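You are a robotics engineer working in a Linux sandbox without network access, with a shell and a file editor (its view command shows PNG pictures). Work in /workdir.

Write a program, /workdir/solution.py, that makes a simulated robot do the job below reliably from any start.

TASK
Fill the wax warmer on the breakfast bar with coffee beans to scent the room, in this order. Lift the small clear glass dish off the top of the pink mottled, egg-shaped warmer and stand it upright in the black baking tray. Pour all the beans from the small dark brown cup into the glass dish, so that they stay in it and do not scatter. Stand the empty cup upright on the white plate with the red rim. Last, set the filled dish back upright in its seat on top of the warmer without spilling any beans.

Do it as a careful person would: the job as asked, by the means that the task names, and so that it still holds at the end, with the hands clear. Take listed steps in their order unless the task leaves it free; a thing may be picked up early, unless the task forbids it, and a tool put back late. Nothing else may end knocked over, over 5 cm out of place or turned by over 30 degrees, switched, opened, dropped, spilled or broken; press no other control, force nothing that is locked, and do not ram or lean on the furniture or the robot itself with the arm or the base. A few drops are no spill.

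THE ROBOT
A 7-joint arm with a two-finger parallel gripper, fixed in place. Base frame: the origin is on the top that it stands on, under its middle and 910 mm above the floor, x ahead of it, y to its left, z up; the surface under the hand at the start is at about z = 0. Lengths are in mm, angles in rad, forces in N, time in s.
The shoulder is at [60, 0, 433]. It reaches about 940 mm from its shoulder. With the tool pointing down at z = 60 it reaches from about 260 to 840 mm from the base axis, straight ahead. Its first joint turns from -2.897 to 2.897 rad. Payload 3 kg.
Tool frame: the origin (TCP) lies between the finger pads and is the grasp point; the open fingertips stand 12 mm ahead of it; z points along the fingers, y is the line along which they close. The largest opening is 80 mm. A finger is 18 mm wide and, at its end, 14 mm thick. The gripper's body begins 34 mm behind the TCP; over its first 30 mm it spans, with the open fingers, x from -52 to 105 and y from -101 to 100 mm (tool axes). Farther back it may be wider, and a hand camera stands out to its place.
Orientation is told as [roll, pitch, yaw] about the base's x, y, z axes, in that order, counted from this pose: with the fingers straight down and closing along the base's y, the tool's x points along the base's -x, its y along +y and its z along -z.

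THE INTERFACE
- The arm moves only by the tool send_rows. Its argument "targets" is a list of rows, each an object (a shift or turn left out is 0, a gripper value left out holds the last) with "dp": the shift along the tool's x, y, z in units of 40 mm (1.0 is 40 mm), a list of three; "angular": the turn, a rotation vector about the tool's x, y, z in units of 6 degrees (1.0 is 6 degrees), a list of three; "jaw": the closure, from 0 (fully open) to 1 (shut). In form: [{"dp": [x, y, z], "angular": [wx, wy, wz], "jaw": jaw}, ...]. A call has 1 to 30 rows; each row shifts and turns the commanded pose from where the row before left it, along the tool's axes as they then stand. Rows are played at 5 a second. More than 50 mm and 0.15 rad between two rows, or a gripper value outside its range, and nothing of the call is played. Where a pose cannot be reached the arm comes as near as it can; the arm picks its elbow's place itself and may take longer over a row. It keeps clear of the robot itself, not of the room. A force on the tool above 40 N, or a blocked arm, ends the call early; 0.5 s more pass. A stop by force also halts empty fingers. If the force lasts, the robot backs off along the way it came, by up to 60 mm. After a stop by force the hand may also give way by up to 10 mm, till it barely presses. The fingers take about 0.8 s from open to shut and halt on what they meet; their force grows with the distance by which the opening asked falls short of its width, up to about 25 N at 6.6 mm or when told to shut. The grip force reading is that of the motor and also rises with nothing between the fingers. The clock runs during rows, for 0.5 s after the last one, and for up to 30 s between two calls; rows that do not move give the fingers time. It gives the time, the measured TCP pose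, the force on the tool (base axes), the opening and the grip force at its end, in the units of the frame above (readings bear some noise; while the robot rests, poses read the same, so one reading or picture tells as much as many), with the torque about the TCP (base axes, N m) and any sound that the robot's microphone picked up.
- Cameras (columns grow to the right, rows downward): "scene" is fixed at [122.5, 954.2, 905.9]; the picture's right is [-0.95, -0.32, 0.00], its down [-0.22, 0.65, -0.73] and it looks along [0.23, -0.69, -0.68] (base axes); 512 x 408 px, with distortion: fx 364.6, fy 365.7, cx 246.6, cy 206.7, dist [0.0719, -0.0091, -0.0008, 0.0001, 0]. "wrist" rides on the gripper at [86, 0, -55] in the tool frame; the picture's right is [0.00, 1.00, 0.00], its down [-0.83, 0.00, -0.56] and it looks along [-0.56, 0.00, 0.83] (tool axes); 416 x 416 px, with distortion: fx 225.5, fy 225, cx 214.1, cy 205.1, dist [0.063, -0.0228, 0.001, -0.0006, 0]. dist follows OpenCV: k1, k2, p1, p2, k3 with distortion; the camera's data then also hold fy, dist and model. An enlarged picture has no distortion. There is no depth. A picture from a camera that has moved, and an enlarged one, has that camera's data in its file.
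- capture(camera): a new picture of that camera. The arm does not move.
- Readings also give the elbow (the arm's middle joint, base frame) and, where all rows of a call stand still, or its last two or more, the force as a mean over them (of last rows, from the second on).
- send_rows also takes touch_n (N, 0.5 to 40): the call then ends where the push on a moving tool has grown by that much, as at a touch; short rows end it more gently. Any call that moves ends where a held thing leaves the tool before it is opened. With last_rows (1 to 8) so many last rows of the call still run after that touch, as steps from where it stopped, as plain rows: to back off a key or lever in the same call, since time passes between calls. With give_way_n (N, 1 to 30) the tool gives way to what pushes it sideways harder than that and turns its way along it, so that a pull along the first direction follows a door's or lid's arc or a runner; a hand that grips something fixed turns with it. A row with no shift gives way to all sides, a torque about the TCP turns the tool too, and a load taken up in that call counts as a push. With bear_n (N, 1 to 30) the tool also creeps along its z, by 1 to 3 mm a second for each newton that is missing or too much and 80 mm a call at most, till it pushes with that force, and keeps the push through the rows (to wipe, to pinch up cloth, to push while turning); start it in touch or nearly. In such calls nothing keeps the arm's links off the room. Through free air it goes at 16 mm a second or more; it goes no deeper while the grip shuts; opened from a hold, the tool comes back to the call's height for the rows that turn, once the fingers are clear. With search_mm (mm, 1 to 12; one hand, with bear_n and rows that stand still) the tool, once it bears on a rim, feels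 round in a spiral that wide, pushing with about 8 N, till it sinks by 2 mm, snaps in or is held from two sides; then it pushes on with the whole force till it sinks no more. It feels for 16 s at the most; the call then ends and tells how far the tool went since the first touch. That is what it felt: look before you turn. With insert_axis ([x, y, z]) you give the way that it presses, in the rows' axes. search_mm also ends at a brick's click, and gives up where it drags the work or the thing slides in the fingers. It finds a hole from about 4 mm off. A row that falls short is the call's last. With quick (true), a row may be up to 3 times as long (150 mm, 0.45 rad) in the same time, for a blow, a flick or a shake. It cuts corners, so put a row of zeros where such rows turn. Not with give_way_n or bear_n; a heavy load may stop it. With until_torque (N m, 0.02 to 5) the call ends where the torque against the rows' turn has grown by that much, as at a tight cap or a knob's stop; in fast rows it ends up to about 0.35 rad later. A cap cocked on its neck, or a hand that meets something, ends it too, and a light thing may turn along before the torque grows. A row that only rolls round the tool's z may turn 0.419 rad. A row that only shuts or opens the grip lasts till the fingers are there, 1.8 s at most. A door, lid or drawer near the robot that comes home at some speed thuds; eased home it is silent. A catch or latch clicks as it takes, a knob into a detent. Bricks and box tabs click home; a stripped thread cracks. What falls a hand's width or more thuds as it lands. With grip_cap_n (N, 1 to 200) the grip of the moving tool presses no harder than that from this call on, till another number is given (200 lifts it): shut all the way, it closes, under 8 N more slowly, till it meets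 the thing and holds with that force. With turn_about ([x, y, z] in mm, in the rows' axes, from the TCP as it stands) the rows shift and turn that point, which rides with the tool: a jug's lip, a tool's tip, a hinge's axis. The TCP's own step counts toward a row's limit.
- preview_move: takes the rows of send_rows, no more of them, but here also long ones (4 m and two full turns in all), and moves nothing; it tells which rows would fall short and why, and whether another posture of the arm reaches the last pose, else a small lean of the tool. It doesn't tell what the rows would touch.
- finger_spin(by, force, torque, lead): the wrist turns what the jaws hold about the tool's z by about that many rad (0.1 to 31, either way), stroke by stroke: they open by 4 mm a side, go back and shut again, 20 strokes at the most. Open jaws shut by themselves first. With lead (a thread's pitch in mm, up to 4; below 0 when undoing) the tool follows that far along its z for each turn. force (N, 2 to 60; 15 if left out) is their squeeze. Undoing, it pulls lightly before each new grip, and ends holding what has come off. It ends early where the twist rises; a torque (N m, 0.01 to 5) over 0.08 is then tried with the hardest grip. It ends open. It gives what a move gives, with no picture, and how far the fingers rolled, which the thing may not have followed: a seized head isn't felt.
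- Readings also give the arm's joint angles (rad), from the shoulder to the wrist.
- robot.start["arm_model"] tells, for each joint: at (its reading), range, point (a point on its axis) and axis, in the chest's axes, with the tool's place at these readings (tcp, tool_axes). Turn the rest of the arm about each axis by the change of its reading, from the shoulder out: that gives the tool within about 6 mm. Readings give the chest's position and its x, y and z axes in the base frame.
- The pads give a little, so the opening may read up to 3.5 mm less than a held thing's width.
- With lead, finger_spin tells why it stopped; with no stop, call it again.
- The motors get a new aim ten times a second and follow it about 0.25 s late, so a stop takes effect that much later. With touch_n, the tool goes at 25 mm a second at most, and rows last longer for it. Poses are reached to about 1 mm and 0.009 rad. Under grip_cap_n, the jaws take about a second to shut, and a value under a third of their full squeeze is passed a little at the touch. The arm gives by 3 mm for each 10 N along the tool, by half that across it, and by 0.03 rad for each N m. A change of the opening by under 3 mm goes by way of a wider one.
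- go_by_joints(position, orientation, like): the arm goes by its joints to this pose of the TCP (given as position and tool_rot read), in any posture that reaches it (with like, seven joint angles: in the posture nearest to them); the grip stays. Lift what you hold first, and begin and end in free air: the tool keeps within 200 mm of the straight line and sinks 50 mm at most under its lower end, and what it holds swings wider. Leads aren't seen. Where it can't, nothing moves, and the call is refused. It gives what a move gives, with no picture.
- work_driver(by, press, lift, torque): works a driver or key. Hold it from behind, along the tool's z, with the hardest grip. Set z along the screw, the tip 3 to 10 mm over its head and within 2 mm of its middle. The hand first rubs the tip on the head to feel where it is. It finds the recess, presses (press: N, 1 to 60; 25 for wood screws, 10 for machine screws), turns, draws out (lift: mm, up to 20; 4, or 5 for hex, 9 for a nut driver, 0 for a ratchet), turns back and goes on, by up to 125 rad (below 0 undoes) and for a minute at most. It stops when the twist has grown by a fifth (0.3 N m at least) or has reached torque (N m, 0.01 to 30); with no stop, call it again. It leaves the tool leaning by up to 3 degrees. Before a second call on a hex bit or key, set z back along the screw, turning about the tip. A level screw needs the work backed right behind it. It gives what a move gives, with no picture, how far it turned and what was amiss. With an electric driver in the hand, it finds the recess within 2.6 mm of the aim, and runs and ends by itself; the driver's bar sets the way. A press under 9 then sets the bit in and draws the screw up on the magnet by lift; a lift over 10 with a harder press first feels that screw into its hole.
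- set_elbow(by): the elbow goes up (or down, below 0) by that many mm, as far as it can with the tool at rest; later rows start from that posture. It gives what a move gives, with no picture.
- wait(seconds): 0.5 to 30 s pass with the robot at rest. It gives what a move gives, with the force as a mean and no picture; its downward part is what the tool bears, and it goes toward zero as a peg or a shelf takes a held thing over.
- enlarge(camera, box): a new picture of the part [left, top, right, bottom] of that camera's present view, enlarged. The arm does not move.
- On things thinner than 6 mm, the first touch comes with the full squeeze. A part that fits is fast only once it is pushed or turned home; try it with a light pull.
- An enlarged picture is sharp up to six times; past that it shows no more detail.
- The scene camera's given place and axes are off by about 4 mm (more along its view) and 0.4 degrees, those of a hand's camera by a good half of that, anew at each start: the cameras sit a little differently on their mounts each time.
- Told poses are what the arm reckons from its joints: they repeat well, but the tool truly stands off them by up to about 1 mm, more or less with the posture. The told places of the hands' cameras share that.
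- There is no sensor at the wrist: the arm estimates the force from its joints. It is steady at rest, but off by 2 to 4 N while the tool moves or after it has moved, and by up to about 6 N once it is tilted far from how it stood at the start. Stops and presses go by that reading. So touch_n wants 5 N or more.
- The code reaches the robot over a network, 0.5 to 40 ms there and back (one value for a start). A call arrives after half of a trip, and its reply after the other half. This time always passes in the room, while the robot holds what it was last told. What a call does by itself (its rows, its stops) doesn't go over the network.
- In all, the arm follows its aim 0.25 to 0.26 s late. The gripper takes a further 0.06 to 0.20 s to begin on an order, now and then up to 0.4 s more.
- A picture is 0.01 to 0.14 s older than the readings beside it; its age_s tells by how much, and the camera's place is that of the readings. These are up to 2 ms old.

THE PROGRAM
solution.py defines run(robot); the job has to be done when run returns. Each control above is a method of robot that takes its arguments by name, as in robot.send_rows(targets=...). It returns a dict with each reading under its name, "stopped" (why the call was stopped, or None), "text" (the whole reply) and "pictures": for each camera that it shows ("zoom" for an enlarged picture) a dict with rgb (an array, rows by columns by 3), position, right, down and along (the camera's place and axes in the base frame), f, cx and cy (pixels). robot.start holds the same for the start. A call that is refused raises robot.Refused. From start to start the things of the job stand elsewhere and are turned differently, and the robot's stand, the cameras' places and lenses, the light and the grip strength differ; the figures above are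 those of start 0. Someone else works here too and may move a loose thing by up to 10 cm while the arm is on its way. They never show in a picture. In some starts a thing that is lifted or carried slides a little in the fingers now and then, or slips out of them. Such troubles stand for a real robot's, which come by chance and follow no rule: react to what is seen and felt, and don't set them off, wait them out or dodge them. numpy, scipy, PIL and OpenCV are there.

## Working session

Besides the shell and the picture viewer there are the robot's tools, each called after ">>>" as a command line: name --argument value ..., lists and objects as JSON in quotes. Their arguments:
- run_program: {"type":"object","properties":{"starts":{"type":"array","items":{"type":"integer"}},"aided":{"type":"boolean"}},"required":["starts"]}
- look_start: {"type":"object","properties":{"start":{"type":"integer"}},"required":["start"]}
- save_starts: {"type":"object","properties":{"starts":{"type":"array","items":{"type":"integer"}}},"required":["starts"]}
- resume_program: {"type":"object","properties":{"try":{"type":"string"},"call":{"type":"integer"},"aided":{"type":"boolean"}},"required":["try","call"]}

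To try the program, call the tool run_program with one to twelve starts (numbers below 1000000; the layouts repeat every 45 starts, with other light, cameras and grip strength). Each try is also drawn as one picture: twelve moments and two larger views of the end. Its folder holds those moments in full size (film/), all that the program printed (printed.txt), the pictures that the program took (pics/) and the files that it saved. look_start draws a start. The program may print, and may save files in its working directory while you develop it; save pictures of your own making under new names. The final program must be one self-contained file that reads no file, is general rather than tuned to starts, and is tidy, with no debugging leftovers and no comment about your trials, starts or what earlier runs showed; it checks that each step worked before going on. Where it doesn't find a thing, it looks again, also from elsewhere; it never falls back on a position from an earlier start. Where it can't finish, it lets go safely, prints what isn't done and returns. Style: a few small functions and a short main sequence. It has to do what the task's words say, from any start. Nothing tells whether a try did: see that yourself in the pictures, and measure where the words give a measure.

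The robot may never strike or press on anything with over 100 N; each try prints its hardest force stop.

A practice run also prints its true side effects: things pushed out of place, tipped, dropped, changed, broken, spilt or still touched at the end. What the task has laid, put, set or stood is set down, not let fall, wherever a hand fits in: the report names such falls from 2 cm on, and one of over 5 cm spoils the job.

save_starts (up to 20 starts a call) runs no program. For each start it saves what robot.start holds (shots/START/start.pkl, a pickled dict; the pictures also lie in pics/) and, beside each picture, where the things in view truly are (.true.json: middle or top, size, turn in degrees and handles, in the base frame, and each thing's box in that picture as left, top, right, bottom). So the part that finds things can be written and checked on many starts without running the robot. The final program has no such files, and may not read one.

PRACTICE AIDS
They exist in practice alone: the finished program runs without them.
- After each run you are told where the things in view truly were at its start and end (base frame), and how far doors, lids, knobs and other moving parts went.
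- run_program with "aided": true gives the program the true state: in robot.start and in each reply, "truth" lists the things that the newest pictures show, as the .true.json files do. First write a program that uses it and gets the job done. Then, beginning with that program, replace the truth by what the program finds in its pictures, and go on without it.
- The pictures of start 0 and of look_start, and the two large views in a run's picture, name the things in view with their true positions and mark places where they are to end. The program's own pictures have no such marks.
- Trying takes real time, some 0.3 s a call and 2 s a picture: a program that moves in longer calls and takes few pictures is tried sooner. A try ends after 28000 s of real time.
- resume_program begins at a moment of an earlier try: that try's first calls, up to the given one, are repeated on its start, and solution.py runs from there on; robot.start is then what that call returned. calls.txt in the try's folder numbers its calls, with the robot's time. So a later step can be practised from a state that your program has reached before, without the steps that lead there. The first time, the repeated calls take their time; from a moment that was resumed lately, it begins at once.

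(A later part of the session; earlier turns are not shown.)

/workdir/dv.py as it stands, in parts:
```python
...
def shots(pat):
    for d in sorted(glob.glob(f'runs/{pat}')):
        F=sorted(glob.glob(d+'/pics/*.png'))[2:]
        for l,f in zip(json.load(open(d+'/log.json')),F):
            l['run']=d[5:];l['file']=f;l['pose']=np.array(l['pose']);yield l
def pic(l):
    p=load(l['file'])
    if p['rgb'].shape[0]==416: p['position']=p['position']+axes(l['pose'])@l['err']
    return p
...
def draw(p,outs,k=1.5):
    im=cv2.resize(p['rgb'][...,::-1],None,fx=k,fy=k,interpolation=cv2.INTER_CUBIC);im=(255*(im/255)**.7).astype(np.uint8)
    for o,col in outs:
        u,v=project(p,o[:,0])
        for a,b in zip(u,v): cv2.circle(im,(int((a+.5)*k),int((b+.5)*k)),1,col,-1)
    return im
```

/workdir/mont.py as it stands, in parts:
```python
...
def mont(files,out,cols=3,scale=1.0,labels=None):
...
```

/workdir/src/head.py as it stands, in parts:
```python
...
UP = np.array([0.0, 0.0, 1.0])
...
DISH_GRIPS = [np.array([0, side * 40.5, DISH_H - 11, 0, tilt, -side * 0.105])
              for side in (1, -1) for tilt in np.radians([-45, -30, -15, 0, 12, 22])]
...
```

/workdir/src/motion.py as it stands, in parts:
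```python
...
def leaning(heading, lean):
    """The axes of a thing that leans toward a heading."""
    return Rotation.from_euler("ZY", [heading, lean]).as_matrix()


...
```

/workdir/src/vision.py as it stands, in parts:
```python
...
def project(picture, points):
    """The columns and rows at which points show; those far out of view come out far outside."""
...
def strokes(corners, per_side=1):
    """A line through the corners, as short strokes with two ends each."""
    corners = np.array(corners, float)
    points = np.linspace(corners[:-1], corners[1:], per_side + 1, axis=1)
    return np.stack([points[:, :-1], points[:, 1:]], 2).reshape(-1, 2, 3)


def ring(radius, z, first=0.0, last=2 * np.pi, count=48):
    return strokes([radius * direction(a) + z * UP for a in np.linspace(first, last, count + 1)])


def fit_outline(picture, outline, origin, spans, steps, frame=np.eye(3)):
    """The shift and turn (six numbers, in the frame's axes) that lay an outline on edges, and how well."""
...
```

```bash
cd /workdir && cat src/debug.py dv.py ut.py mont.py; ls runs | tail -20
```

```text
# ---- practice logging
import json, time
_T={};_N=[0];_LOG=[];_out=open('dbg.txt','w')
def _p(*a): print(*a,file=_out,flush=True)
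def _r(v,n=0): return np.round(np.array(v,float),n).tolist() if n else np.round(np.array(v,float)).astype(int).tolist()
class _Spy:
    def __init__(s,r): s._r=r; s.start=r.start; s.Refused=r.Refused; s._t(r.start); s.arm=None
    def _t(s,r):
        for x in r.get('truth') or []:
            k={'wax dish':'dish','baking tray':'tray','coffee bean cup':'cup','side plate':'plate','wax warmer':'warmer','spotted mug':'mug'}.get(x['name'])
            if k:
                if k in _T and np.linalg.norm(np.subtract(_T[k]['centre'],x['centre']))>2.5 and k!=s.arm.held: _p('   !! MOVED',k,_T[k]['centre'],x['centre'],'tilt',x['tilt'],'call',_N[0])
                _T[k]=x
        if 'warmer' not in _T and 'dish' in _T: _T['warmer']=dict(_T['dish'],centre=_T['dish']['centre'][:2]+[83])
    def __getattr__(s,n):
        def f(**k):
            r=getattr(s._r,n)(**k);_N[0]+=1
            if n=='preview_move' and 'short' in r['text']: _p('   preview',r['text'][:230])
            s._t(r)
            if n=='capture': _LOG.append({'n':_N[0],'pose':s.arm.pose.tolist(),'held':s.arm.held,'grip':None if s.arm.grip is None else s.arm.grip.tolist(),'truth':dict(_T),'err':s.arm.camera_error.tolist()})
            if n=='send_rows':
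                h=''
                if s.arm.held in _T:
                    R=Rotation.from_euler('xyz',r['tool_rot']).as_matrix()@TOOL_DOWN
                    h=f"inhand {_r(R.T@np.subtract(_T[s.arm.held]['centre'],r['position']))} tilt {_T[s.arm.held]['tilt']}"
                _p(_N[0],r['time_s'],_r(r['position']),_r(Rotation.from_euler('xyz',r['tool_rot']).as_euler('ZXY',degrees=True)[[0,2,1]]*[1,-1,1]),'F',_r(r['contact_force']),'w',r['gripper_width'],'q',_r(r['joint angles'],1),h,(r['stopped'] or '')[:110],[l for l in r['text'].split('\n') if 'sound' in l or 'heard' in l] or '')
            return r
        return f
def _wrap(o,n,after):
    g=getattr(o,n) if not isinstance(o,dict) else o[n]
    def f(*a,**k):
        r=g(*a,**k);after(r,*a);return r
    o.__setitem__(n,f) if isinstance(o,dict) else setattr(o,n,f)
_S=[]
def _e(c,n): return _r(c.feet[n][:2]-_T[n]['centre'][:2],1) if n in _T and n in c.feet else _r(c.feet[n],1) if n in c.feet else None
_wrap(globals(),'fit_outline',lambda r,*a:_S.append(r))
_wrap(Counter,'update',lambda r,c,n,*a:_p('   @update',n,'pic',_N[0],'moved',None if r is None else round(r,1),'scores',_r([x[1] for x in _S[-2:]],2),'err',_e(c,n)))
_wrap(globals(),'seen_ahead',lambda r,a,c,n:_p('   @ahead',n,'pic',_N[0],r,round(_S[-1][1],2),_r(_S[-1][0][:2],1),'err',_e(c,n)))
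_wrap(globals(),'survey',lambda r,a,c,*x:_p('   @survey',{n:_e(c,n) for n in c.feet}))
_wrap(globals(),'route_costs',lambda r,*a:_p('   cost',round(r.min(),2),'n',int((r<TOUCHING).sum())))
def _g(r,a,*x):
    lean=a.grip[4]-a.pose[4];c=a.pose[:3]+leaning(a.pose[3],lean)@(UP*{'dish':20,'cup':37.5}[a.held]-a.grip[:3])
    _p('   @grip',a.held,'pic',_N[0],round(_S[-1][1],2),_r(a.grip[:3],1),round(np.degrees(a.grip[4]),1),*(['err',_r(c-_T[a.held]['centre'],1),'lean',round(np.degrees(lean),1),_T[a.held]['tilt']] if a.held in _T else []))
_wrap(Arm,'check_grip',_g)
_wrap(Arm,'__init__',lambda r,a,robot:setattr(robot,'arm',a))
_run=run
def run(robot):
    try: _run(_Spy(robot))
    finally: json.dump(_LOG,open('log.json','w'));_p('cpu',time.process_time())
exec(''.join(open(f'src/{n}.py').read() for n in('head','motion','vision','arm','job')))
from ut import load,mont,truth,start
import json,glob
def shot(run,n):
    L={l['n']:l for l in json.load(open(f'runs/{run}/log.json'))};l=L[n]
    p=load(sorted(glob.glob(f'runs/{run}/pics/*.png'))[2:][list(L).index(n)]);l['pose']=np.array(l['pose'])
    if p['rgb'].shape[0]==416: p['position']=p['position']+axes(l['pose'])@l['err']
    return p,l
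def shots(pat):
    for d in sorted(glob.glob(f'runs/{pat}')):
        F=sorted(glob.glob(d+'/pics/*.png'))[2:]
        for l,f in zip(json.load(open(d+'/log.json')),F):
            l['run']=d[5:];l['file']=f;l['pose']=np.array(l['pose']);yield l
def pic(l):
    p=load(l['file'])
    if p['rgb'].shape[0]==416: p['position']=p['position']+axes(l['pose'])@l['err']
    return p
def foot(l,n): return np.array(l['truth'][n]['centre'])-UP*{'dish':20,'cup':37.5,'warmer':83,'plate':12,'tray':13}[n]
def draw(p,outs,k=1.5):
    im=cv2.resize(p['rgb'][...,::-1],None,fx=k,fy=k,interpolation=cv2.INTER_CUBIC);im=(255*(im/255)**.7).astype(np.uint8)
    for o,col in outs:
        u,v=project(p,o[:,0])
        for a,b in zip(u,v): cv2.circle(im,(int((a+.5)*k),int((b+.5)*k)),1,col,-1)
    return im
import json,cv2,numpy as np,pickle,glob
from lib0 import project
from mont import mont
def load(f):
    f=f.replace('.png','')
    p=json.load(open(f+'.json'))
    for k in('position','right','down','along','dist'):
        if k in p:p[k]=np.array(p[k],float)
    p['rgb']=cv2.imread(f+'.png')[...,::-1].copy(); return p
def ray(p,u,v):
    K=np.array([[p['f'],0,p['cx']],[0,p.get('fy',p['f']),p['cy']],[0,0,1]])
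    x,y=cv2.undistortPoints(np.array([[[u,v]]],float),K,p.get('dist',np.zeros(5)))[0,0]
    return p['along']+x*p['right']+y*p['down']
def onz(p,u,v,z):
    d=ray(p,u,v); return p['position']+d*(z-p['position'][2])/d[2]
def rz(p,u,v,c):
    d=ray(p,u,v);o=p['position']; t=((np.array(c)-o[:2])@d[:2])/(d[:2]@d[:2]); q=o+t*d
    return round(np.linalg.norm(q[:2]-c),1),round(q[2],1)
def truth(s,cam='scene'):
    return {x['name']:x for x in json.load(open(f'shots/{s}/pics/000_{cam}.true.json'))['things']}
def start(s): return pickle.load(open(f'shots/{s}/start.pkl','rb'))
import sys,cv2,numpy as np
def mont(files,out,cols=3,scale=1.0,labels=None):
    ims=[]
    for i,f in enumerate(files):
        im=cv2.imread(f) if isinstance(f,str) else f
        im=cv2.resize(im,None,fx=scale,fy=scale,interpolation=cv2.INTER_CUBIC if scale>1 else cv2.INTER_AREA)
        if labels: cv2.putText(im,str(labels[i]),(4,18),0,0.6,(0,255,0),2)
        ims.append(im)
    h=max(i.shape[0] for i in ims);w=max(i.shape[1] for i in ims)
    rows=(len(ims)+cols-1)//cols
    M=np.zeros((rows*h,cols*w,3),np.uint8)
    for i,im in enumerate(ims): M[i//cols*h:i//cols*h+im.shape[0],i%cols*w:i%cols*w+im.shape[1]]=im
    cv2.imwrite(out,M)
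004_start16
005_start16
006_start25
007_start11
007_start15
007_start19
007_start2
007_start31
007_start36
007_start5
007_start52
008_start0
008_start15
008_start2
```

```bash
cd /workdir && cat runs/008_start0/dbg.txt | cut -c1-200 | grep -v '^   cost' | head -170; cat runs/008_start0/printed.txt; nproc
```

```text
3 4.4 [218, -312, 500] [-63, -8, 0] F [0, -1, 0] w 79.9 q [-0.6, -0.6, -0.4, 2.4, -0.2, 1.5, 0.2]   
6 7.8 [411, -1, 499] [0, -9, 0] F [1, -1, -1] w 79.9 q [-0.1, -0.6, 0.1, 2.4, 0.0, 1.4, -0.0]   
9 11.3 [217, 311, 501] [63, -8, 0] F [1, -1, 0] w 79.9 q [0.5, -0.6, 0.5, 2.4, 0.2, 1.5, -0.3]   
10 12.0 [219, 312, 501] [63, -8, 0] F [1, -1, 0] w 79.9 q [0.5, -0.6, 0.5, 2.4, 0.2, 1.5, -0.3]   
   @survey {'warmer': [-28.0, -4.0], 'plate': [2.2, 3.8], 'tray': [-0.5, -2.5], 'cup': [2.0, 5.8], 'mug': [256.0, -11.5, 0.0]}
14 23.0 [748, 296, 259] [140, -22, 0] F [1, 0, -2] w 79.9 q [0.2, 0.8, 0.3, 1.4, -0.7, 0.9, -1.6]   
15 23.7 [747, 296, 257] [139, -22, 0] F [1, 0, -2] w 79.9 q [0.2, 0.8, 0.3, 1.4, -0.7, 0.9, -1.6]   
   @update warmer pic 16 moved 30.2 scores [0.27, 0.48] err [1.9, -0.4]
18 25.6 [778, 298, 256] [138, -22, 0] F [2, 0, -1] w 79.9 q [0.3, 0.9, 0.3, 1.3, -0.7, 1.0, -1.6]   
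   @update warmer pic 19 moved 2.4 scores [0.45, 0.45] err [1.7, -2.8]
21 29.4 [471, 364, 272] [111, -22, 0] F [0, 0, -1] w 79.9 q [0.4, 0.3, 0.4, 2.1, -0.6, 1.0, -0.8]   
   @update tray pic 22 moved 1.7 scores [0.67, 0.67] err [0.2, -1.0]
24 34.5 [777, 295, 242] [139, -22, 0] F [0, 1, -2] w 79.9 q [0.2, 0.9, 0.3, 1.3, -0.7, 1.0, -1.6]   
25 35.3 [776, 297, 242] [138, -22, 0] F [1, 1, -2] w 79.9 q [0.3, 0.9, 0.3, 1.3, -0.7, 1.0, -1.6]   
   @update dish pic 26 moved 6.8 scores [0.29, 0.29] err [4.2, 3.6]
27 37.0 [777, 297, 242] [139, -22, 0] F [0, 0, -2] w 26.4 q [0.3, 0.9, 0.3, 1.3, -0.7, 1.0, -1.6]   
29 42.2 [790, 240, 249] [124, 0, -6] F [1, -2, -1] w 26.4 q [-0.0, 0.9, 0.5, 1.3, -0.4, 0.9, -1.7]   
30 42.9 [791, 242, 249] [124, 0, -6] F [1, -2, 0] w 26.4 q [0.0, 0.9, 0.5, 1.3, -0.4, 1.0, -1.7]   
   @ahead dish pic 31 True 0.26 [-6.1, 5.0] err [3.5, -4.3]
32 46.3 [790, 233, 194] [124, 0, -6] F [0, -1, 0] w 26.4 q [0.0, 1.0, 0.4, 1.3, -0.4, 0.9, -1.7]   
   !! MOVED dish [820.0, 260.0, 185.0] [820.0, 257.0, 185.0] tilt 0 call 33
33 47.3 [790, 233, 195] [124, 0, -6] F [0, -1, 0] w 5.9 q [0.0, 1.0, 0.4, 1.3, -0.4, 0.9, -1.7]   
34 49.2 [790, 232, 232] [124, 0, -6] F [1, 0, -2] w 5.9 q [-0.0, 0.9, 0.4, 1.3, -0.4, 0.9, -1.7] inhand [-3, -38, 14] tilt 0  
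   @grip dish pic 35 0.22 [0.0, 40.5, 29.0] 0.0 err [3.2, -1.9, 0.5] lean 0.1 0
37 53.0 [465, 316, 268] [95, 0, -6] F [1, -1, -2] w 5.9 q [0.1, 0.1, 0.5, 2.4, -0.3, 0.5, -0.8] inhand [-2, -37, 13] tilt 1  
38 53.7 [464, 315, 268] [96, 0, -6] F [1, -1, -2] w 5.9 q [0.1, 0.1, 0.5, 2.4, -0.3, 0.5, -0.8] inhand [-2, -37, 13] tilt 1  
   @grip dish pic 39 0.29 [-7.3, 40.5, 31.5] -0.4 err [1.8, 5.3, -2.1] lean -0.4 1
   @update tray pic 39 moved 0.8 scores [0.55, 0.55] err [1.0, -1.0]
40 57.7 [455, 298, 70] [96, -1, -6] F [0, -1, -2] w 5.9 q [0.4, 0.7, 0.1, 2.3, -0.8, 0.2, -0.3] inhand [-2, -37, 13] tilt 1  
   @grip dish pic 41 0.31 [-7.9, 40.5, 31.1] -2.1 err [1.5, 6.2, -1.5] lean -1.6 1
42 59.2 [454, 299, 49] [96, -2, -6] F [0, 1, -1] w 5.9 q [0.5, 0.7, 0.1, 2.3, -0.9, 0.1, -0.3] inhand [-2, -38, 13] tilt 2  
43 61.8 [455, 298, 34] [96, -2, -6] F [2, -1, -1] w 5.9 q [0.5, 0.8, 0.0, 2.2, -0.9, 0.1, -0.3] inhand [-3, -38, 13] tilt 1 stopped in row 10: the force on the tool changed by as much as was asked; th
44 62.9 [455, 297, 34] [95, -2, -6] F [2, 0, -1] w 26.1 q [0.5, 0.8, 0.0, 2.2, -0.9, 0.1, -0.3]   
45 64.7 [454, 297, 89] [95, -2, -6] F [0, 0, -2] w 26.1 q [0.4, 0.6, 0.1, 2.3, -0.8, 0.2, -0.4]   
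47 68.2 [459, 359, 81] [126, -22, 0] F [1, 0, -1] w 26.1 q [0.6, 0.7, 0.2, 2.1, -0.9, 0.6, -0.6]   
   @update dish pic 48 moved 7.4 scores [0.73, 0.73] err [-0.1, -0.3]
50 71.1 [472, 366, 272] [110, -22, 0] F [1, 0, -2] w 26.1 q [0.5, 0.3, 0.3, 2.1, -0.5, 1.0, -0.8]   
   @update tray pic 51 moved 0.0 scores [0.68, 0.68] err [1.0, -1.0]
53 74.7 [473, 360, 80] [110, -21, 0] F [1, 0, -2] w 26.1 q [0.6, 0.7, 0.2, 2.0, -0.8, 0.7, -0.5]   
   @update dish pic 54 moved 0.2 scores [0.75, 0.75] err [0.0, -0.3]
56 79.5 [529, -16, 163] [52, -22, 0] F [0, -1, -1] w 26.1 q [0.1, 0.4, -0.0, 2.3, -0.4, 0.7, -0.5]   
57 80.2 [527, -17, 162] [51, -22, 0] F [1, -1, 0] w 26.1 q [0.1, 0.4, -0.0, 2.3, -0.4, 0.7, -0.5]   
   @update cup pic 58 moved 6.1 scores [0.64, 0.64] err [0.4, -0.1]
59 81.8 [527, -17, 162] [51, -22, 0] F [1, -1, -1] w 79.9 q [0.1, 0.4, -0.0, 2.3, -0.4, 0.7, -0.5]   
61 87.6 [494, -125, 118] [96, 45, 0] F [0, -1, 0] w 79.9 q [-1.3, 0.8, 0.8, 2.2, 0.1, 0.8, -2.3]   
   @ahead cup pic 62 True 0.5 [1.2, -0.9] err [1.1, 1.2]
63 92.0 [490, -70, 64] [96, 45, 0] F [-1, -1, -2] w 79.9 q [-1.2, 0.9, 0.7, 2.3, 0.0, 0.6, -2.3]   
64 93.6 [489, -70, 64] [96, 45, 0] F [-1, -1, -1] w 69.6 q [-1.2, 0.9, 0.7, 2.3, 0.0, 0.6, -2.3]   
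65 95.6 [489, -70, 101] [96, 45, 0] F [0, -1, -3] w 69.6 q [-1.3, 0.9, 0.8, 2.3, 0.1, 0.7, -2.3] inhand [18, 0, 19] tilt 0  
   @grip cup pic 66 0.59 [-2.0, 0.0, 62.3] 43.9 err [-0.2, 1.5, 1.4] lean -0.9 0
68 101.5 [553, 368, 118] [140, -21, 0] F [0, 0, -3] w 69.6 q [0.6, 0.7, 0.1, 1.9, -0.8, 0.6, -1.1] inhand [18, 0, 18] tilt 66  
69 102.3 [555, 369, 116] [140, -21, 0] F [0, 0, -3] w 69.6 q [0.6, 0.7, 0.1, 1.9, -0.8, 0.6, -1.1] inhand [17, 0, 18] tilt 66  
   @grip cup pic 70 0.55 [-0.7, 0.0, 63.4] 44.4 err [0.0, -0.6, -0.6] lean 65.4 66
   @update dish pic 70 moved 1.0 scores [0.45, 0.45] err [0.8, -0.9]
71 104.5 [528, 274, 96] [140, -21, 0] F [1, 0, -2] w 69.6 q [0.5, 0.6, 0.0, 2.2, -1.0, 0.4, -1.0] inhand [18, -1, 18] tilt 65  
72 107.0 [515, 284, 90] [140, -47, 0] F [2, 0, -2] w 69.6 q [0.9, 0.7, -0.2, 2.1, -1.3, 0.8, -0.5] inhand [18, -1, 18] tilt 92  
   @grip cup pic 73 0.57 [0.2, 0.0, 63.8] 41.8 err [0.3, -0.9, -1.8] lean 89.3 92
74 113.8 [499, 298, 95] [140, -84, 0] F [2, 3, -2] w 69.6 q [1.2, 1.0, -0.2, 1.9, -1.3, 1.3, -0.3] inhand [19, -1, 18] tilt 129  
75 115.1 [499, 298, 95] [140, -84, 0] F [2, 3, -2] w 69.6 q [1.2, 1.0, -0.2, 1.9, -1.3, 1.3, -0.3] inhand [19, -1, 18] tilt 129  
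76 118.8 [528, 275, 95] [140, -23, 0] F [1, 0, -2] w 69.6 q [0.6, 0.6, -0.0, 2.1, -1.0, 0.4, -0.9] inhand [18, 0, 18] tilt 67  
77 120.8 [554, 369, 115] [141, -21, 0] F [1, 0, -2] w 69.6 q [0.6, 0.7, 0.1, 1.9, -0.8, 0.6, -1.1] inhand [18, 0, 18] tilt 66  
80 127.0 [242, 442, 240] [-161, 42, 0] F [0, -1, 0] w 69.6 q [0.0, 0.7, 1.0, 2.1, -0.1, 1.2, -2.3] inhand [18, 0, 20] tilt 2  
81 127.7 [241, 442, 239] [-161, 42, 0] F [0, 0, -1] w 69.6 q [0.0, 0.7, 1.0, 2.1, -0.1, 1.2, -2.3] inhand [18, 0, 20] tilt 3  
   @grip cup pic 82 0.51 [-1.2, 0.0, 62.2] 43.1 err [-0.8, 0.3, 1.6] lean 1.5 3
   @update plate pic 82 moved 4.3 scores [0.52, 0.52] err [-0.1, 0.2]
83 130.6 [136, 401, 106] [-161, 43, 0] F [1, 0, -1] w 69.6 q [0.2, 0.9, 0.9, 2.3, -0.2, 0.8, -2.2] inhand [18, 1, 20] tilt 1  
   @grip cup pic 84 0.61 [-1.1, 0.0, 62.2] 43.1 err [-0.7, 0.7, 1.8] lean 0.0 1
85 132.1 [135, 402, 85] [-161, 43, 0] F [0, 0, -1] w 69.6 q [0.2, 0.9, 0.8, 2.3, -0.3, 0.8, -2.2] inhand [18, 1, 20] tilt 1  
86 134.2 [136, 401, 73] [-161, 43, 0] F [0, -1, 0] w 69.6 q [0.2, 1.0, 0.8, 2.3, -0.3, 0.8, -2.2] inhand [17, 0, 20] tilt 1 stopped in row 8: the force on the tool changed by as much as was asked; the
87 135.2 [136, 401, 73] [-161, 43, 0] F [0, -1, 1] w 79.9 q [0.2, 1.0, 0.8, 2.3, -0.3, 0.8, -2.2]   
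88 137.5 [188, 419, 129] [-161, 43, 0] F [0, -1, 0] w 79.9 q [0.2, 0.9, 0.9, 2.2, -0.2, 1.0, -2.3]   
90 144.6 [102, 450, 171] [125, -22, 0] F [0, 0, 0] w 79.9 q [1.3, 0.4, 0.2, 2.3, -0.4, 0.8, -0.3]   
   @update cup pic 91 moved 1.6 scores [0.76, 0.76] err [0.0, -1.0]
93 146.4 [102, 450, 240] [124, -22, 0] F [1, 0, -2] w 79.9 q [1.2, 0.2, 0.3, 2.3, -0.3, 1.0, -0.4]   
   @update plate pic 94 moved 2.1 scores [0.67, 0.67] err [1.1, -1.5]
96 153.7 [770, 298, 256] [138, -22, 0] F [1, -1, -2] w 79.9 q [0.5, 0.8, -0.0, 1.3, -0.4, 0.9, -1.7]   
97 154.7 [777, 297, 258] [139, -21, 0] F [2, 0, -1] w 79.9 q [0.5, 0.8, -0.0, 1.3, -0.4, 0.9, -1.7]   
   @update warmer pic 98 moved 0.7 scores [0.45, 0.45] err [2.4, -2.8]
100 158.8 [474, 357, 80] [110, -22, 0] F [1, -1, -2] w 79.9 q [0.9, 0.7, -0.1, 2.0, -0.5, 0.6, -0.7]   
101 159.5 [473, 358, 81] [110, -22, 0] F [2, -1, -1] w 79.9 q [0.9, 0.7, -0.1, 2.0, -0.4, 0.6, -0.7]   
   @update dish pic 102 moved 0.8 scores [0.75, 0.75] err [-0.0, -0.7]
103 161.2 [473, 358, 81] [110, -22, 0] F [2, -1, -1] w 25.7 q [0.9, 0.7, -0.1, 2.0, -0.4, 0.6, -0.7]   
105 167.2 [453, 310, 88] [80, 0, -6] F [0, -1, -1] w 25.7 q [0.8, 0.6, -0.1, 2.4, -0.2, 0.1, -0.5]   
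   @ahead dish pic 106 True 0.51 [-0.4, -0.4] err [0.3, -1.1]
107 170.4 [453, 309, 33] [80, 0, -6] F [1, -1, -1] w 25.7 q [0.8, 0.8, -0.1, 2.3, -0.2, 0.0, -0.5]   
   !! MOVED dish [493.0, 303.0, 24.0] [490.0, 305.0, 24.0] tilt 0 call 108
108 171.6 [453, 309, 33] [80, 0, -6] F [1, -1, -1] w 2.6 q [0.8, 0.8, -0.1, 2.3, -0.2, 0.0, -0.5]   
109 173.5 [453, 309, 72] [80, 0, -6] F [0, 0, -2] w 2.6 q [0.7, 0.6, -0.1, 2.3, -0.2, 0.1, -0.5] inhand [-3, -36, 13] tilt 0  
   @grip dish pic 110 0.3 [-6.6, 40.5, 36.1] 9.0 err [3.9, 0.3, -7.3] lean 8.7 0
112 175.0 [453, 309, 150] [80, 0, -6] F [1, -2, -1] w 2.6 q [0.7, 0.4, -0.0, 2.4, -0.2, 0.2, -0.5] inhand [-3, -36, 12] tilt 0  
113 178.6 [808, 283, 284] [94, 9, -6] F [0, -1, -2] w 2.6 q [0.2, 0.9, 0.2, 1.1, -0.0, 1.0, -1.3] inhand [-4, -36, 13] tilt 8  
   @grip dish pic 114 0.23 [-6.6, 40.5, 36.1] 9.0 err [3.5, 1.8, -8.1] lean 0.2 8
   @update warmer pic 114 moved 3.7 scores [0.56, 0.56] err [0.8, 0.5]
115 180.2 [781, 252, 237] [94, 9, -6] F [1, 0, -2] w 2.6 q [0.2, 0.8, 0.2, 1.4, 0.0, 0.8, -1.4] inhand [-3, -36, 12] tilt 9  
   @grip dish pic 116 0.28 [-10.5, 40.5, 32.6] -0.6 err [2.7, 7.8, -2.6] lean -10.0 9
117 181.9 [781, 248, 211] [94, -1, -6] F [0, 0, -3] w 2.6 q [0.3, 0.9, 0.1, 1.3, -0.1, 0.8, -1.2] inhand [-3, -35, 12] tilt 1  
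118 184.8 [781, 247, 194] [93, -1, -6] F [1, -2, 1] w 2.6 q [0.3, 0.9, 0.1, 1.3, -0.1, 0.8, -1.2] inhand [-4, -36, 12] tilt 1 stopped in row 12: the force on the tool changed by as much as was asked; 
119 185.7 [781, 247, 194] [93, -1, -6] F [1, -1, -1] w 25.4 q [0.3, 0.9, 0.1, 1.3, -0.1, 0.8, -1.2]   
120 187.5 [781, 247, 248] [93, -1, -6] F [0, -1, -1] w 25.4 q [0.3, 0.8, 0.1, 1.3, -0.1, 0.9, -1.2]   
122 191.7 [776, 300, 242] [139, -22, 0] F [1, 0, -2] w 25.4 q [0.4, 0.9, 0.0, 1.3, -0.5, 0.9, -1.7]   
   @update dish pic 123 moved 8.0 scores [0.35, 0.35] err [0.5, 0.8]
125 193.3 [776, 299, 256] [139, -22, 0] F [1, 0, -2] w 25.4 q [0.4, 0.9, 0.0, 1.3, -0.5, 0.9, -1.7]   
   @update warmer pic 126 moved 2.4 scores [0.34, 0.34] err [0.5, -1.9]
127 194.9 [776, 300, 287] [139, -22, 0] F [1, 0, -1] w 25.4 q [0.4, 0.8, 0.1, 1.3, -0.5, 1.0, -1.7]   
129 196.3 [776, 297, 257] [139, -22, 0] F [2, 0, 0] w 25.4 q [0.4, 0.8, 0.1, 1.3, -0.5, 0.9, -1.7]   
   @update warmer pic 130 moved 3.9 scores [0.34, 0.34] err [2.0, 1.7]
132 197.7 [773, 293, 242] [139, -21, 0] F [0, 0, -1] w 25.4 q [0.4, 0.8, 0.1, 1.3, -0.5, 0.9, -1.7]   
   @update dish pic 133 moved 2.1 scores [0.39, 0.39] err [-0.2, -1.1]
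134 198.8 [773, 293, 242] [139, -21, 0] F [0, 0, -1] w 25.4 q [0.4, 0.9, 0.1, 1.3, -0.5, 0.9, -1.7]   
136 203.3 [784, 228, 249] [123, 0, -6] F [0, -2, -2] w 25.4 q [0.1, 0.8, 0.2, 1.4, -0.2, 0.9, -1.8]   
   @ahead dish pic 137 True 0.28 [1.9, -1.5] err [0.1, 1.3]
138 206.6 [784, 231, 195] [123, 0, -6] F [0, 0, -1] w 25.4 q [0.2, 0.9, 0.2, 1.3, -0.2, 0.8, -1.8]   
139 207.7 [784, 231, 195] [123, 0, -6] F [-1, 0, 0] w 5.9 q [0.2, 0.9, 0.2, 1.3, -0.2, 0.8, -1.8]   
140 209.7 [783, 232, 232] [123, 0, -6] F [1, -1, -2] w 5.9 q [0.1, 0.8, 0.2, 1.3, -0.2, 0.9, -1.8] inhand [1, -37, 14] tilt 0  
   @grip dish pic 141 0.23 [0.0, 40.5, 29.0] 0.0 err [1.3, 1.6, 1.1] lean 0.0 0
143 211.3 [781, 282, 280] [139, 0, -6] F [0, -1, -3] w 5.9 q [0.2, 0.9, 0.3, 1.2, -0.2, 1.0, -2.0] inhand [0, -38, 15] tilt 1  
   @grip dish pic 144 0.26 [-1.7, 40.5, 32.0] 0.4 err [-0.7, 2.3, -1.3] lean 0.2 1
   @update warmer pic 144 moved 2.1 scores [0.53, 0.53] err [0.1, 0.8]
145 213.0 [795, 228, 232] [139, 1, -6] F [2, 1, -2] w 5.9 q [0.1, 0.9, 0.3, 1.3, -0.2, 0.9, -2.1] inhand [0, -38, 15] tilt 0  
   @grip dish pic 146 0.28 [-4.3, 40.5, 32.4] -0.6 err [-2.7, 3.9, -2.0] lean -1.2 0
147 214.5 [796, 227, 212] [139, -1, -6] F [1, 0, -2] w 5.9 q [0.1, 0.9, 0.3, 1.2, -0.2, 0.9, -2.0] inhand [0, -37, 14] tilt 1  
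148 217.2 [798, 228, 196] [139, -1, -6] F [1, 0, 0] w 5.9 q [0.1, 1.0, 0.3, 1.2, -0.2, 0.9, -2.0] inhand [1, -38, 15] tilt 1 stopped in row 11: the force on the tool changed by as much as was asked; t
149 218.2 [798, 228, 196] [139, -1, -6] F [1, -1, -1] w 26.1 q [0.1, 1.0, 0.3, 1.2, -0.2, 0.9, -2.0]   
150 219.9 [797, 228, 251] [139, -1, -6] F [1, 0, -1] w 26.1 q [0.1, 0.9, 0.3, 1.3, -0.2, 0.9, -2.0]   
152 222.9 [766, 287, 242] [154, -22, 0] F [1, 0, 0] w 26.1 q [0.3, 0.8, 0.1, 1.5, -0.6, 0.7, -1.9]   
   @update dish pic 153 moved 6.6 scores [0.35, 0.35] err [0.1, -1.4]
155 224.5 [767, 287, 256] [154, -22, 0] F [1, 1, -2] w 26.1 q [0.3, 0.8, 0.1, 1.5, -0.6, 0.7, -1.9]   
   @update warmer pic 156 moved 12.0 scores [0.38, 0.38] err [-4.2, -10.4]
157 226.0 [766, 287, 287] [154, -22, 0] F [1, 1, -2] w 26.1 q [0.3, 0.7, 0.1, 1.5, -0.5, 0.8, -1.9]   
159 227.6 [762, 277, 257] [154, -22, 0] F [1, 0, -3] w 26.1 q [0.3, 0.7, 0.1, 1.5, -0.6, 0.7, -1.9]   
   @update warmer pic 160 moved 10.3 scores [0.41, 0.41] err [1.0, -1.5]
162 229.0 [771, 283, 242] [153, -21, 0] F [1, -1, -2] w 26.1 q [0.3, 0.8, 0.1, 1.4, -0.6, 0.7, -1.9]   
   @update dish pic 163 moved 1.1 scores [0.28, 0.28] err [-1.0, -1.4]
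164 230.1 [771, 282, 242] [153, -21, 0] F [0, -1, -2] w 26.1 q [0.3, 0.8, 0.1, 1.4, -0.6, 0.7, -1.9]   
166 235.0 [789, 234, 248] [124, 0, -6] F [0, -1, -1] w 26.1 q [0.1, 0.8, 0.2, 1.3, -0.2, 0.9, -1.8]   
   @ahead dish pic 167 True 0.29 [-1.9, -0.9] err [0.7, -2.5]
168 238.2 [791, 231, 195] [124, 0, -6] F [2, -1, -1] w 26.1 q [0.1, 0.9, 0.2, 1.3, -0.2, 0.8, -1.8]   
   !! MOVED dish [824.0, 257.0, 185.0] [821.0, 256.0, 185.0] tilt 0 call 169
169 239.3 [791, 231, 195] [124, 0, -6] F [2, -1, 0] w 5.6 q [0.1, 0.9, 0.2, 1.3, -0.2, 0.8, -1.8]   
170 241.3 [791, 232, 232] [124, 0, -6] F [0, 0, -2] w 5.6 q [0.1, 0.9, 0.2, 1.3, -0.2, 0.9, -1.8] inhand [-4, -38, 14] tilt 0  
   @grip dish pic 171 0.23 [0.0, 40.5, 29.0] 0.0 err [3.6, -2.4, 1.2] lean -0.2 0
173 242.9 [780, 278, 279] [139, 0, -6] F [0, 0, -1] w 5.6 q [0.1, 0.8, 0.3, 1.2, -0.2, 1.0, -2.0] inhand [-4, -38, 13] tilt 0  
   @grip dish pic 174 0.23 [0.0, 40.5, 29.0] 0.0 err [4.4, -1.6, 0.4] lean 0.2 0
   @update warmer pic 174 moved 2.4 scores [0.55, 0.55] err [0.1, 0.6]
175 244.6 [794, 230, 229] [139, 0, -7] F [1, -1, -2] w 5.6 q [0.1, 0.9, 0.3, 1.3, -0.2, 0.9, -2.0] inhand [-4, -38, 14] tilt 0  
   @grip dish pic 176 0.23 [0.0, 40.5, 29.0] 0.0 err [3.5, -1.5, 0.1] lean 0.0 0
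177 246.1 [793, 231, 208] [139, 0, -6] F [0, -1, -1] w 5.6 q [0.1, 0.9, 0.3, 1.3, -0.2, 0.9, -2.0] inhand [-4, -37, 14] tilt 1  
178 248.5 [794, 230, 195] [139, 0, -6] F [0, -2, 1] w 5.6 q [0.1, 1.0, 0.3, 1.3, -0.2, 0.9, -2.0] inhand [-4, -38, 14] tilt 0 stopped in row 10: the force on the tool changed by as much as was asked; 
179 249.5 [793, 230, 195] [139, 0, -6] F [0, -1, 0] w 25.4 q [0.1, 1.0, 0.3, 1.3, -0.2, 0.9, -2.0]   
180 251.2 [793, 231, 250] [139, 0, -6] F [0, -1, -1] w 25.4 q [0.1, 0.9, 0.3, 1.3, -0.2, 0.9, -2.0]   
182 254.3 [767, 286, 242] [154, -22, 0] F [1, 2, -2] w 25.4 q [0.3, 0.8, 0.1, 1.5, -0.6, 0.7, -1.9]   
   @update dish pic 183 moved 4.2 scores [0.35, 0.35] err [-0.2, -1.2]
185 255.8 [766, 286, 256] [154, -21, 0] F [1, 0, -4] w 25.4 q [0.3, 0.8, 0.1, 1.5, -0.6, 0.7, -1.9]   
   @update warmer pic 186 moved 0.7 scores [0.4, 0.4] err [0.8, 0.6]
cpu 38.398005386
Trouble: the dish does not stand well on the warmer.
Trouble: the dish does not stand well on the warmer.
Done: the filled dish sits on the warmer and the empty cup stands on the plate.
2
```

View /workdir/start0/pics/000_scene.png

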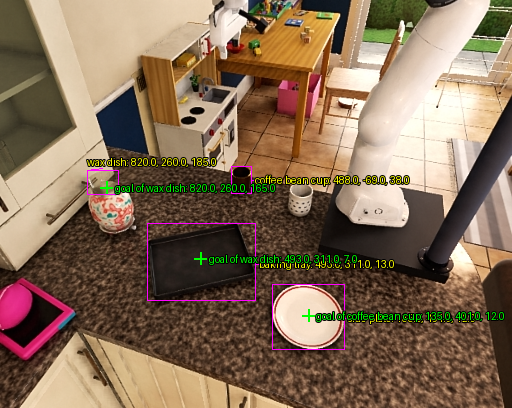

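```bash
cd /workdir && cat > t1.py <<'E'
from dv import *
ims=[];lab=[]
for l in shots('008_start0'):
    if l['n'] in (31,39,41,106,110,114):
        p=pic(l);ims.append(draw(p,[],1.5));lab.append(l['n'])
mont(ims,'v/a.png',3,1,lab)
E
python3 t1.py
```

```text
(no output)
```

View /workdir/v/a.png

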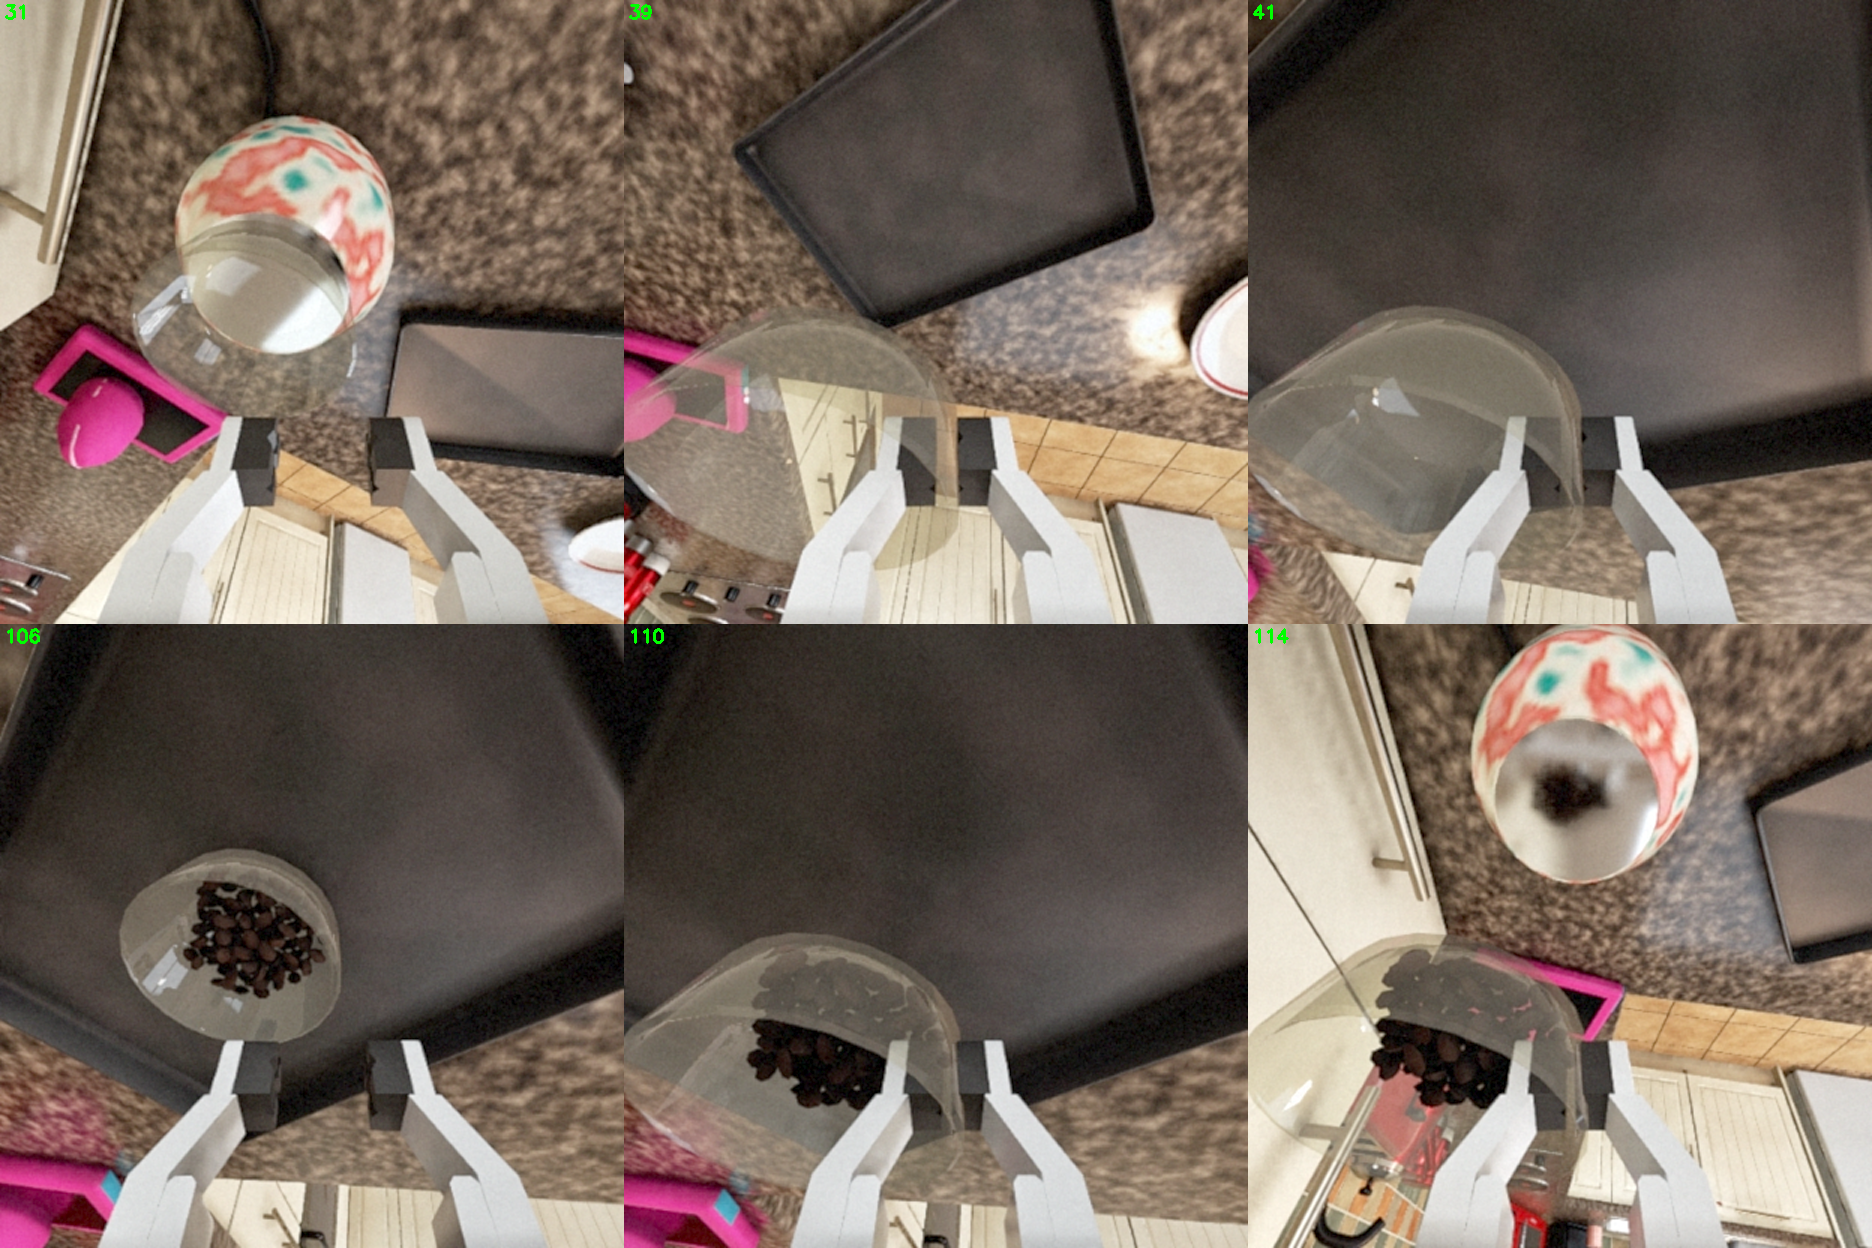

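```bash
cd /workdir && cat > t2.py <<'E'
from dv import *
import sys
PROFILES={"dish":[(27,0),(40,12),(43,40)],"cup":[(30.5,0),(35,75)]}
def silhouette(name,picture,foot,frame):
    points=np.concatenate([ring(r,z)[:,0] for r,z in PROFILES[name]])
    hull=points[cv2.convexHull(np.float32(np.c_[project(picture,points@frame.T+foot)]),returnPoints=False)[:,0]]
    out=[strokes([a,b],int(np.linalg.norm(b-a)/3)) for a,b in zip(hull,np.roll(hull,1,0)) if min(a[2],b[2])<points[-1,2]]
    return np.concatenate(out+[ring(*PROFILES[name][-1])])
for l in shots('008_*'):
    if l['held']=='dish':
        p=pic(l);g0=np.array(l['grip']);pose=l['pose']
        g=min(DISH_GRIPS,key=lambda g:np.abs(g-g0)[[1]].sum()+abs(g[4]-g0[4])*(1 if g[4]<=0 else 5))
        frame=leaning(pose[3],g[4]-pose[4])
        o=silhouette('dish',p,pose[:3]-frame@g[:3],frame)-g[:3]
        tr=(np.array(l['truth']['dish']['centre'])-pose[:3])@frame-(UP*20-g[:3])
        s=''
        for sp in ([12,0,15,0,0,0],[12,3,15,0,0,0],[12,0,15,0,.3,0]):
            m,sc=fit_outline(p,o,pose[:3],sp,[1.5,.03],frame);s+=f' | {sc:.2f} {np.round(m[:3],1)} {np.degrees(m[4]):.0f}'
        print(l['run'],l['n'],round(np.degrees(g[4])),'true',np.round(tr,1),s)
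E
python3 t2.py
```

```text
008_start0 35 0 true [ 3.4  1.6 -0.5]  | 0.28 [ 8.4  0.  -3. ] 0 | 0.35 [ 2.2  1.1 -1.1] 0 | 0.28 [ 8.4  0.  -3. ] -0
008_start0 39 0 true [ 2.3  2.4 -0.3]  | 0.33 [ 7.7  0.  -2.6] 0 | 0.32 [ 2.8  1.3 -1.5] 0 | 0.33 [ 7.9  0.  -2.6] -0
008_start0 41 0 true [ 2.3  2.1 -0.4]  | 0.36 [ 7.9  0.  -2.8] 0 | 0.47 [ 2.8  1.1 -1.9] 0 | 0.37 [ 5.4  0.  -7.3] 4
008_start0 110 0 true [ 3.1  3.8 -0.6]  | 0.34 [ 8.8  0.  -2.6] 0 | 0.38 [ 8.1  0.9 -2.1] 0 | 0.39 [ 6.2  0.  -8.8] 9
008_start0 114 0 true [3.8 3.6 0.3]  | 0.30 [10.3  0.  -3.2] 0 | 0.36 [ 9.4  0.9 -2.6] 0 | 0.30 [10.3  0.  -3.2] 0
008_start0 116 0 true [3.5 3.1 0.3]  | 0.31 [10.5  0.  -3.6] 0 | 0.33 [ 4.1  2.1 -1.5] 0 | 0.31 [10.7  0.  -3.6] -0
008_start0 141 0 true [-0.6  2.  -1.1]  | 0.26 [ 3.8  0.  -3.8] 0 | 0.31 [ 3.6  1.1 -3.8] 0 | 0.27 [ 3.6  0.  -3.8] 0
008_start0 144 0 true [-0.4  1.3 -1.7]  | 0.29 [ 4.3  0.  -4.1] 0 | 0.32 [ 3.6  0.9 -3.8] 0 | 0.29 [ 4.5  0.  -4.3] -0
008_start0 146 0 true [-0.1  1.2 -1.3]  | 0.30 [ 3.8  0.  -3.2] 0 | 0.35 [-0.8  1.3 -2.1] 0 | 0.29 [ 0.   0.  -1.5] 1
008_start0 171 0 true [ 4.   1.6 -1.2]  | 0.29 [ 9.6  0.  -3.9] 0 | 0.35 [ 3.8  1.1 -2.2] 0 | 0.29 [ 9.4  0.  -3.9] 0
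008_start0 174 0 true [ 4.4  1.7 -0.4]  | 0.31 [ 7.1  0.  -2.6] 0 | 0.31 [ 7.1  0.  -2.6] 0 | 0.32 [ 7.1  0.  -2.6] 0
008_start0 176 0 true [ 3.6  1.2 -0.1]  | 0.29 [ 4.3  0.  -1.7] 0 | 0.32 [ 3.4  0.9 -1.5] 0 | 0.30 [ 4.5  0.  -2.8] -2
008_start15 35 -30 true [-0.5  2.8 -0.6]  | 0.25 [ 4.7  0.  -5.8] 0 | 0.36 [ 1.9  2.6 -3.4] 0 | 0.26 [ 12.    0.  -10.3] 15
008_start15 40 -30 true [-1.5  2.3 -0.7]  | 0.29 [  1.7   0.  -17.6] 0 | 0.48 [ 0.6  3.4 -3.9] 0 | 0.28 [-1.5  0.  -7.5] -8
008_start15 42 -30 true [-0.4  2.6 -0.9]  | 0.40 [ 0.6  0.  -6.6] 0 | 0.61 [ 0.2  3.6 -3.6] 0 | 0.42 [ 0.4  0.  -6.8] -1
008_start2 37 -45 true [-2.8 -3.1  0.8]  | 0.27 [-1.1  0.  -3.6] 0 | 0.33 [-1.1 -3.2 -3.4] 0 | 0.30 [-0.9  0.  -1.9] 6
008_start2 40 -45 true [-2.5 -3.1  0.9]  | 0.27 [-3.9  0.  -9.2] 0 | 0.36 [-1.5 -3.2 -0.8] 0 | 0.31 [ -4.5   0.  -10.9] 5
008_start2 42 -45 true [-2.6 -3.4  1.1]  | 0.32 [-4.1  0.  -7.1] 0 | 0.48 [-1.5 -3.6 -0.4] 0 | 0.33 [-4.1  0.  -7.1] 1
008_start2 118 -45 true [-2.6 -2.8 -0.4]  | 0.43 [ -3.9   0.  -17.6] 0 | 0.56 [-2.4 -2.2 -2.1] 0 | 0.45 [ -3.8   0.  -17.6] 1
008_start2 123 -30 true [ 1.5 -3.1 -1.2]  | 0.21 [-1.9  0.  -9.8] 0 | 0.26 [-1.9 -1.3 -7.1] 0 | 0.27 [  0.2   0.  -13.9] -13
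008_start2 125 -30 true [ 1.1 -2.6 -1.1]  | 0.21 [  4.7   0.  -15.2] 0 | 0.26 [-0.9 -1.3 -8.8] 0 | 0.24 [ -0.2   0.  -17.4] -2
008_start2 134 -30 true [ 0.9 -2.6 -1.1]  | 0.29 [ -0.4   0.  -11.8] 0 | 0.33 [-2.2 -1.9  3.4] 0 | 0.36 [ -0.2   0.  -10.3] -9
008_start2 153 -45 true [ -5.5  -1.9 -16.9]  | 0.26 [ -8.6   0.  -17.6] 0 | 0.45 [ -6.   -2.6 -17.6] 0 | 0.33 [ -8.8   0.  -17.6] 6
008_start2 158 -45 true [ -6.   -2.1 -19.3]  | 0.19 [-11.1   0.   12.8] 0 | 0.24 [  5.4   1.5 -14.6] 0 | 0.20 [-6.   0.   1.3] 7
008_start2 160 -45 true [ -6.4  -1.8 -18.6]  | 0.19 [ -0.2   0.  -16.5] 0 | 0.28 [  5.6   1.9 -17.6] 0 | 0.26 [ -5.6   0.  -16.5] -5
```

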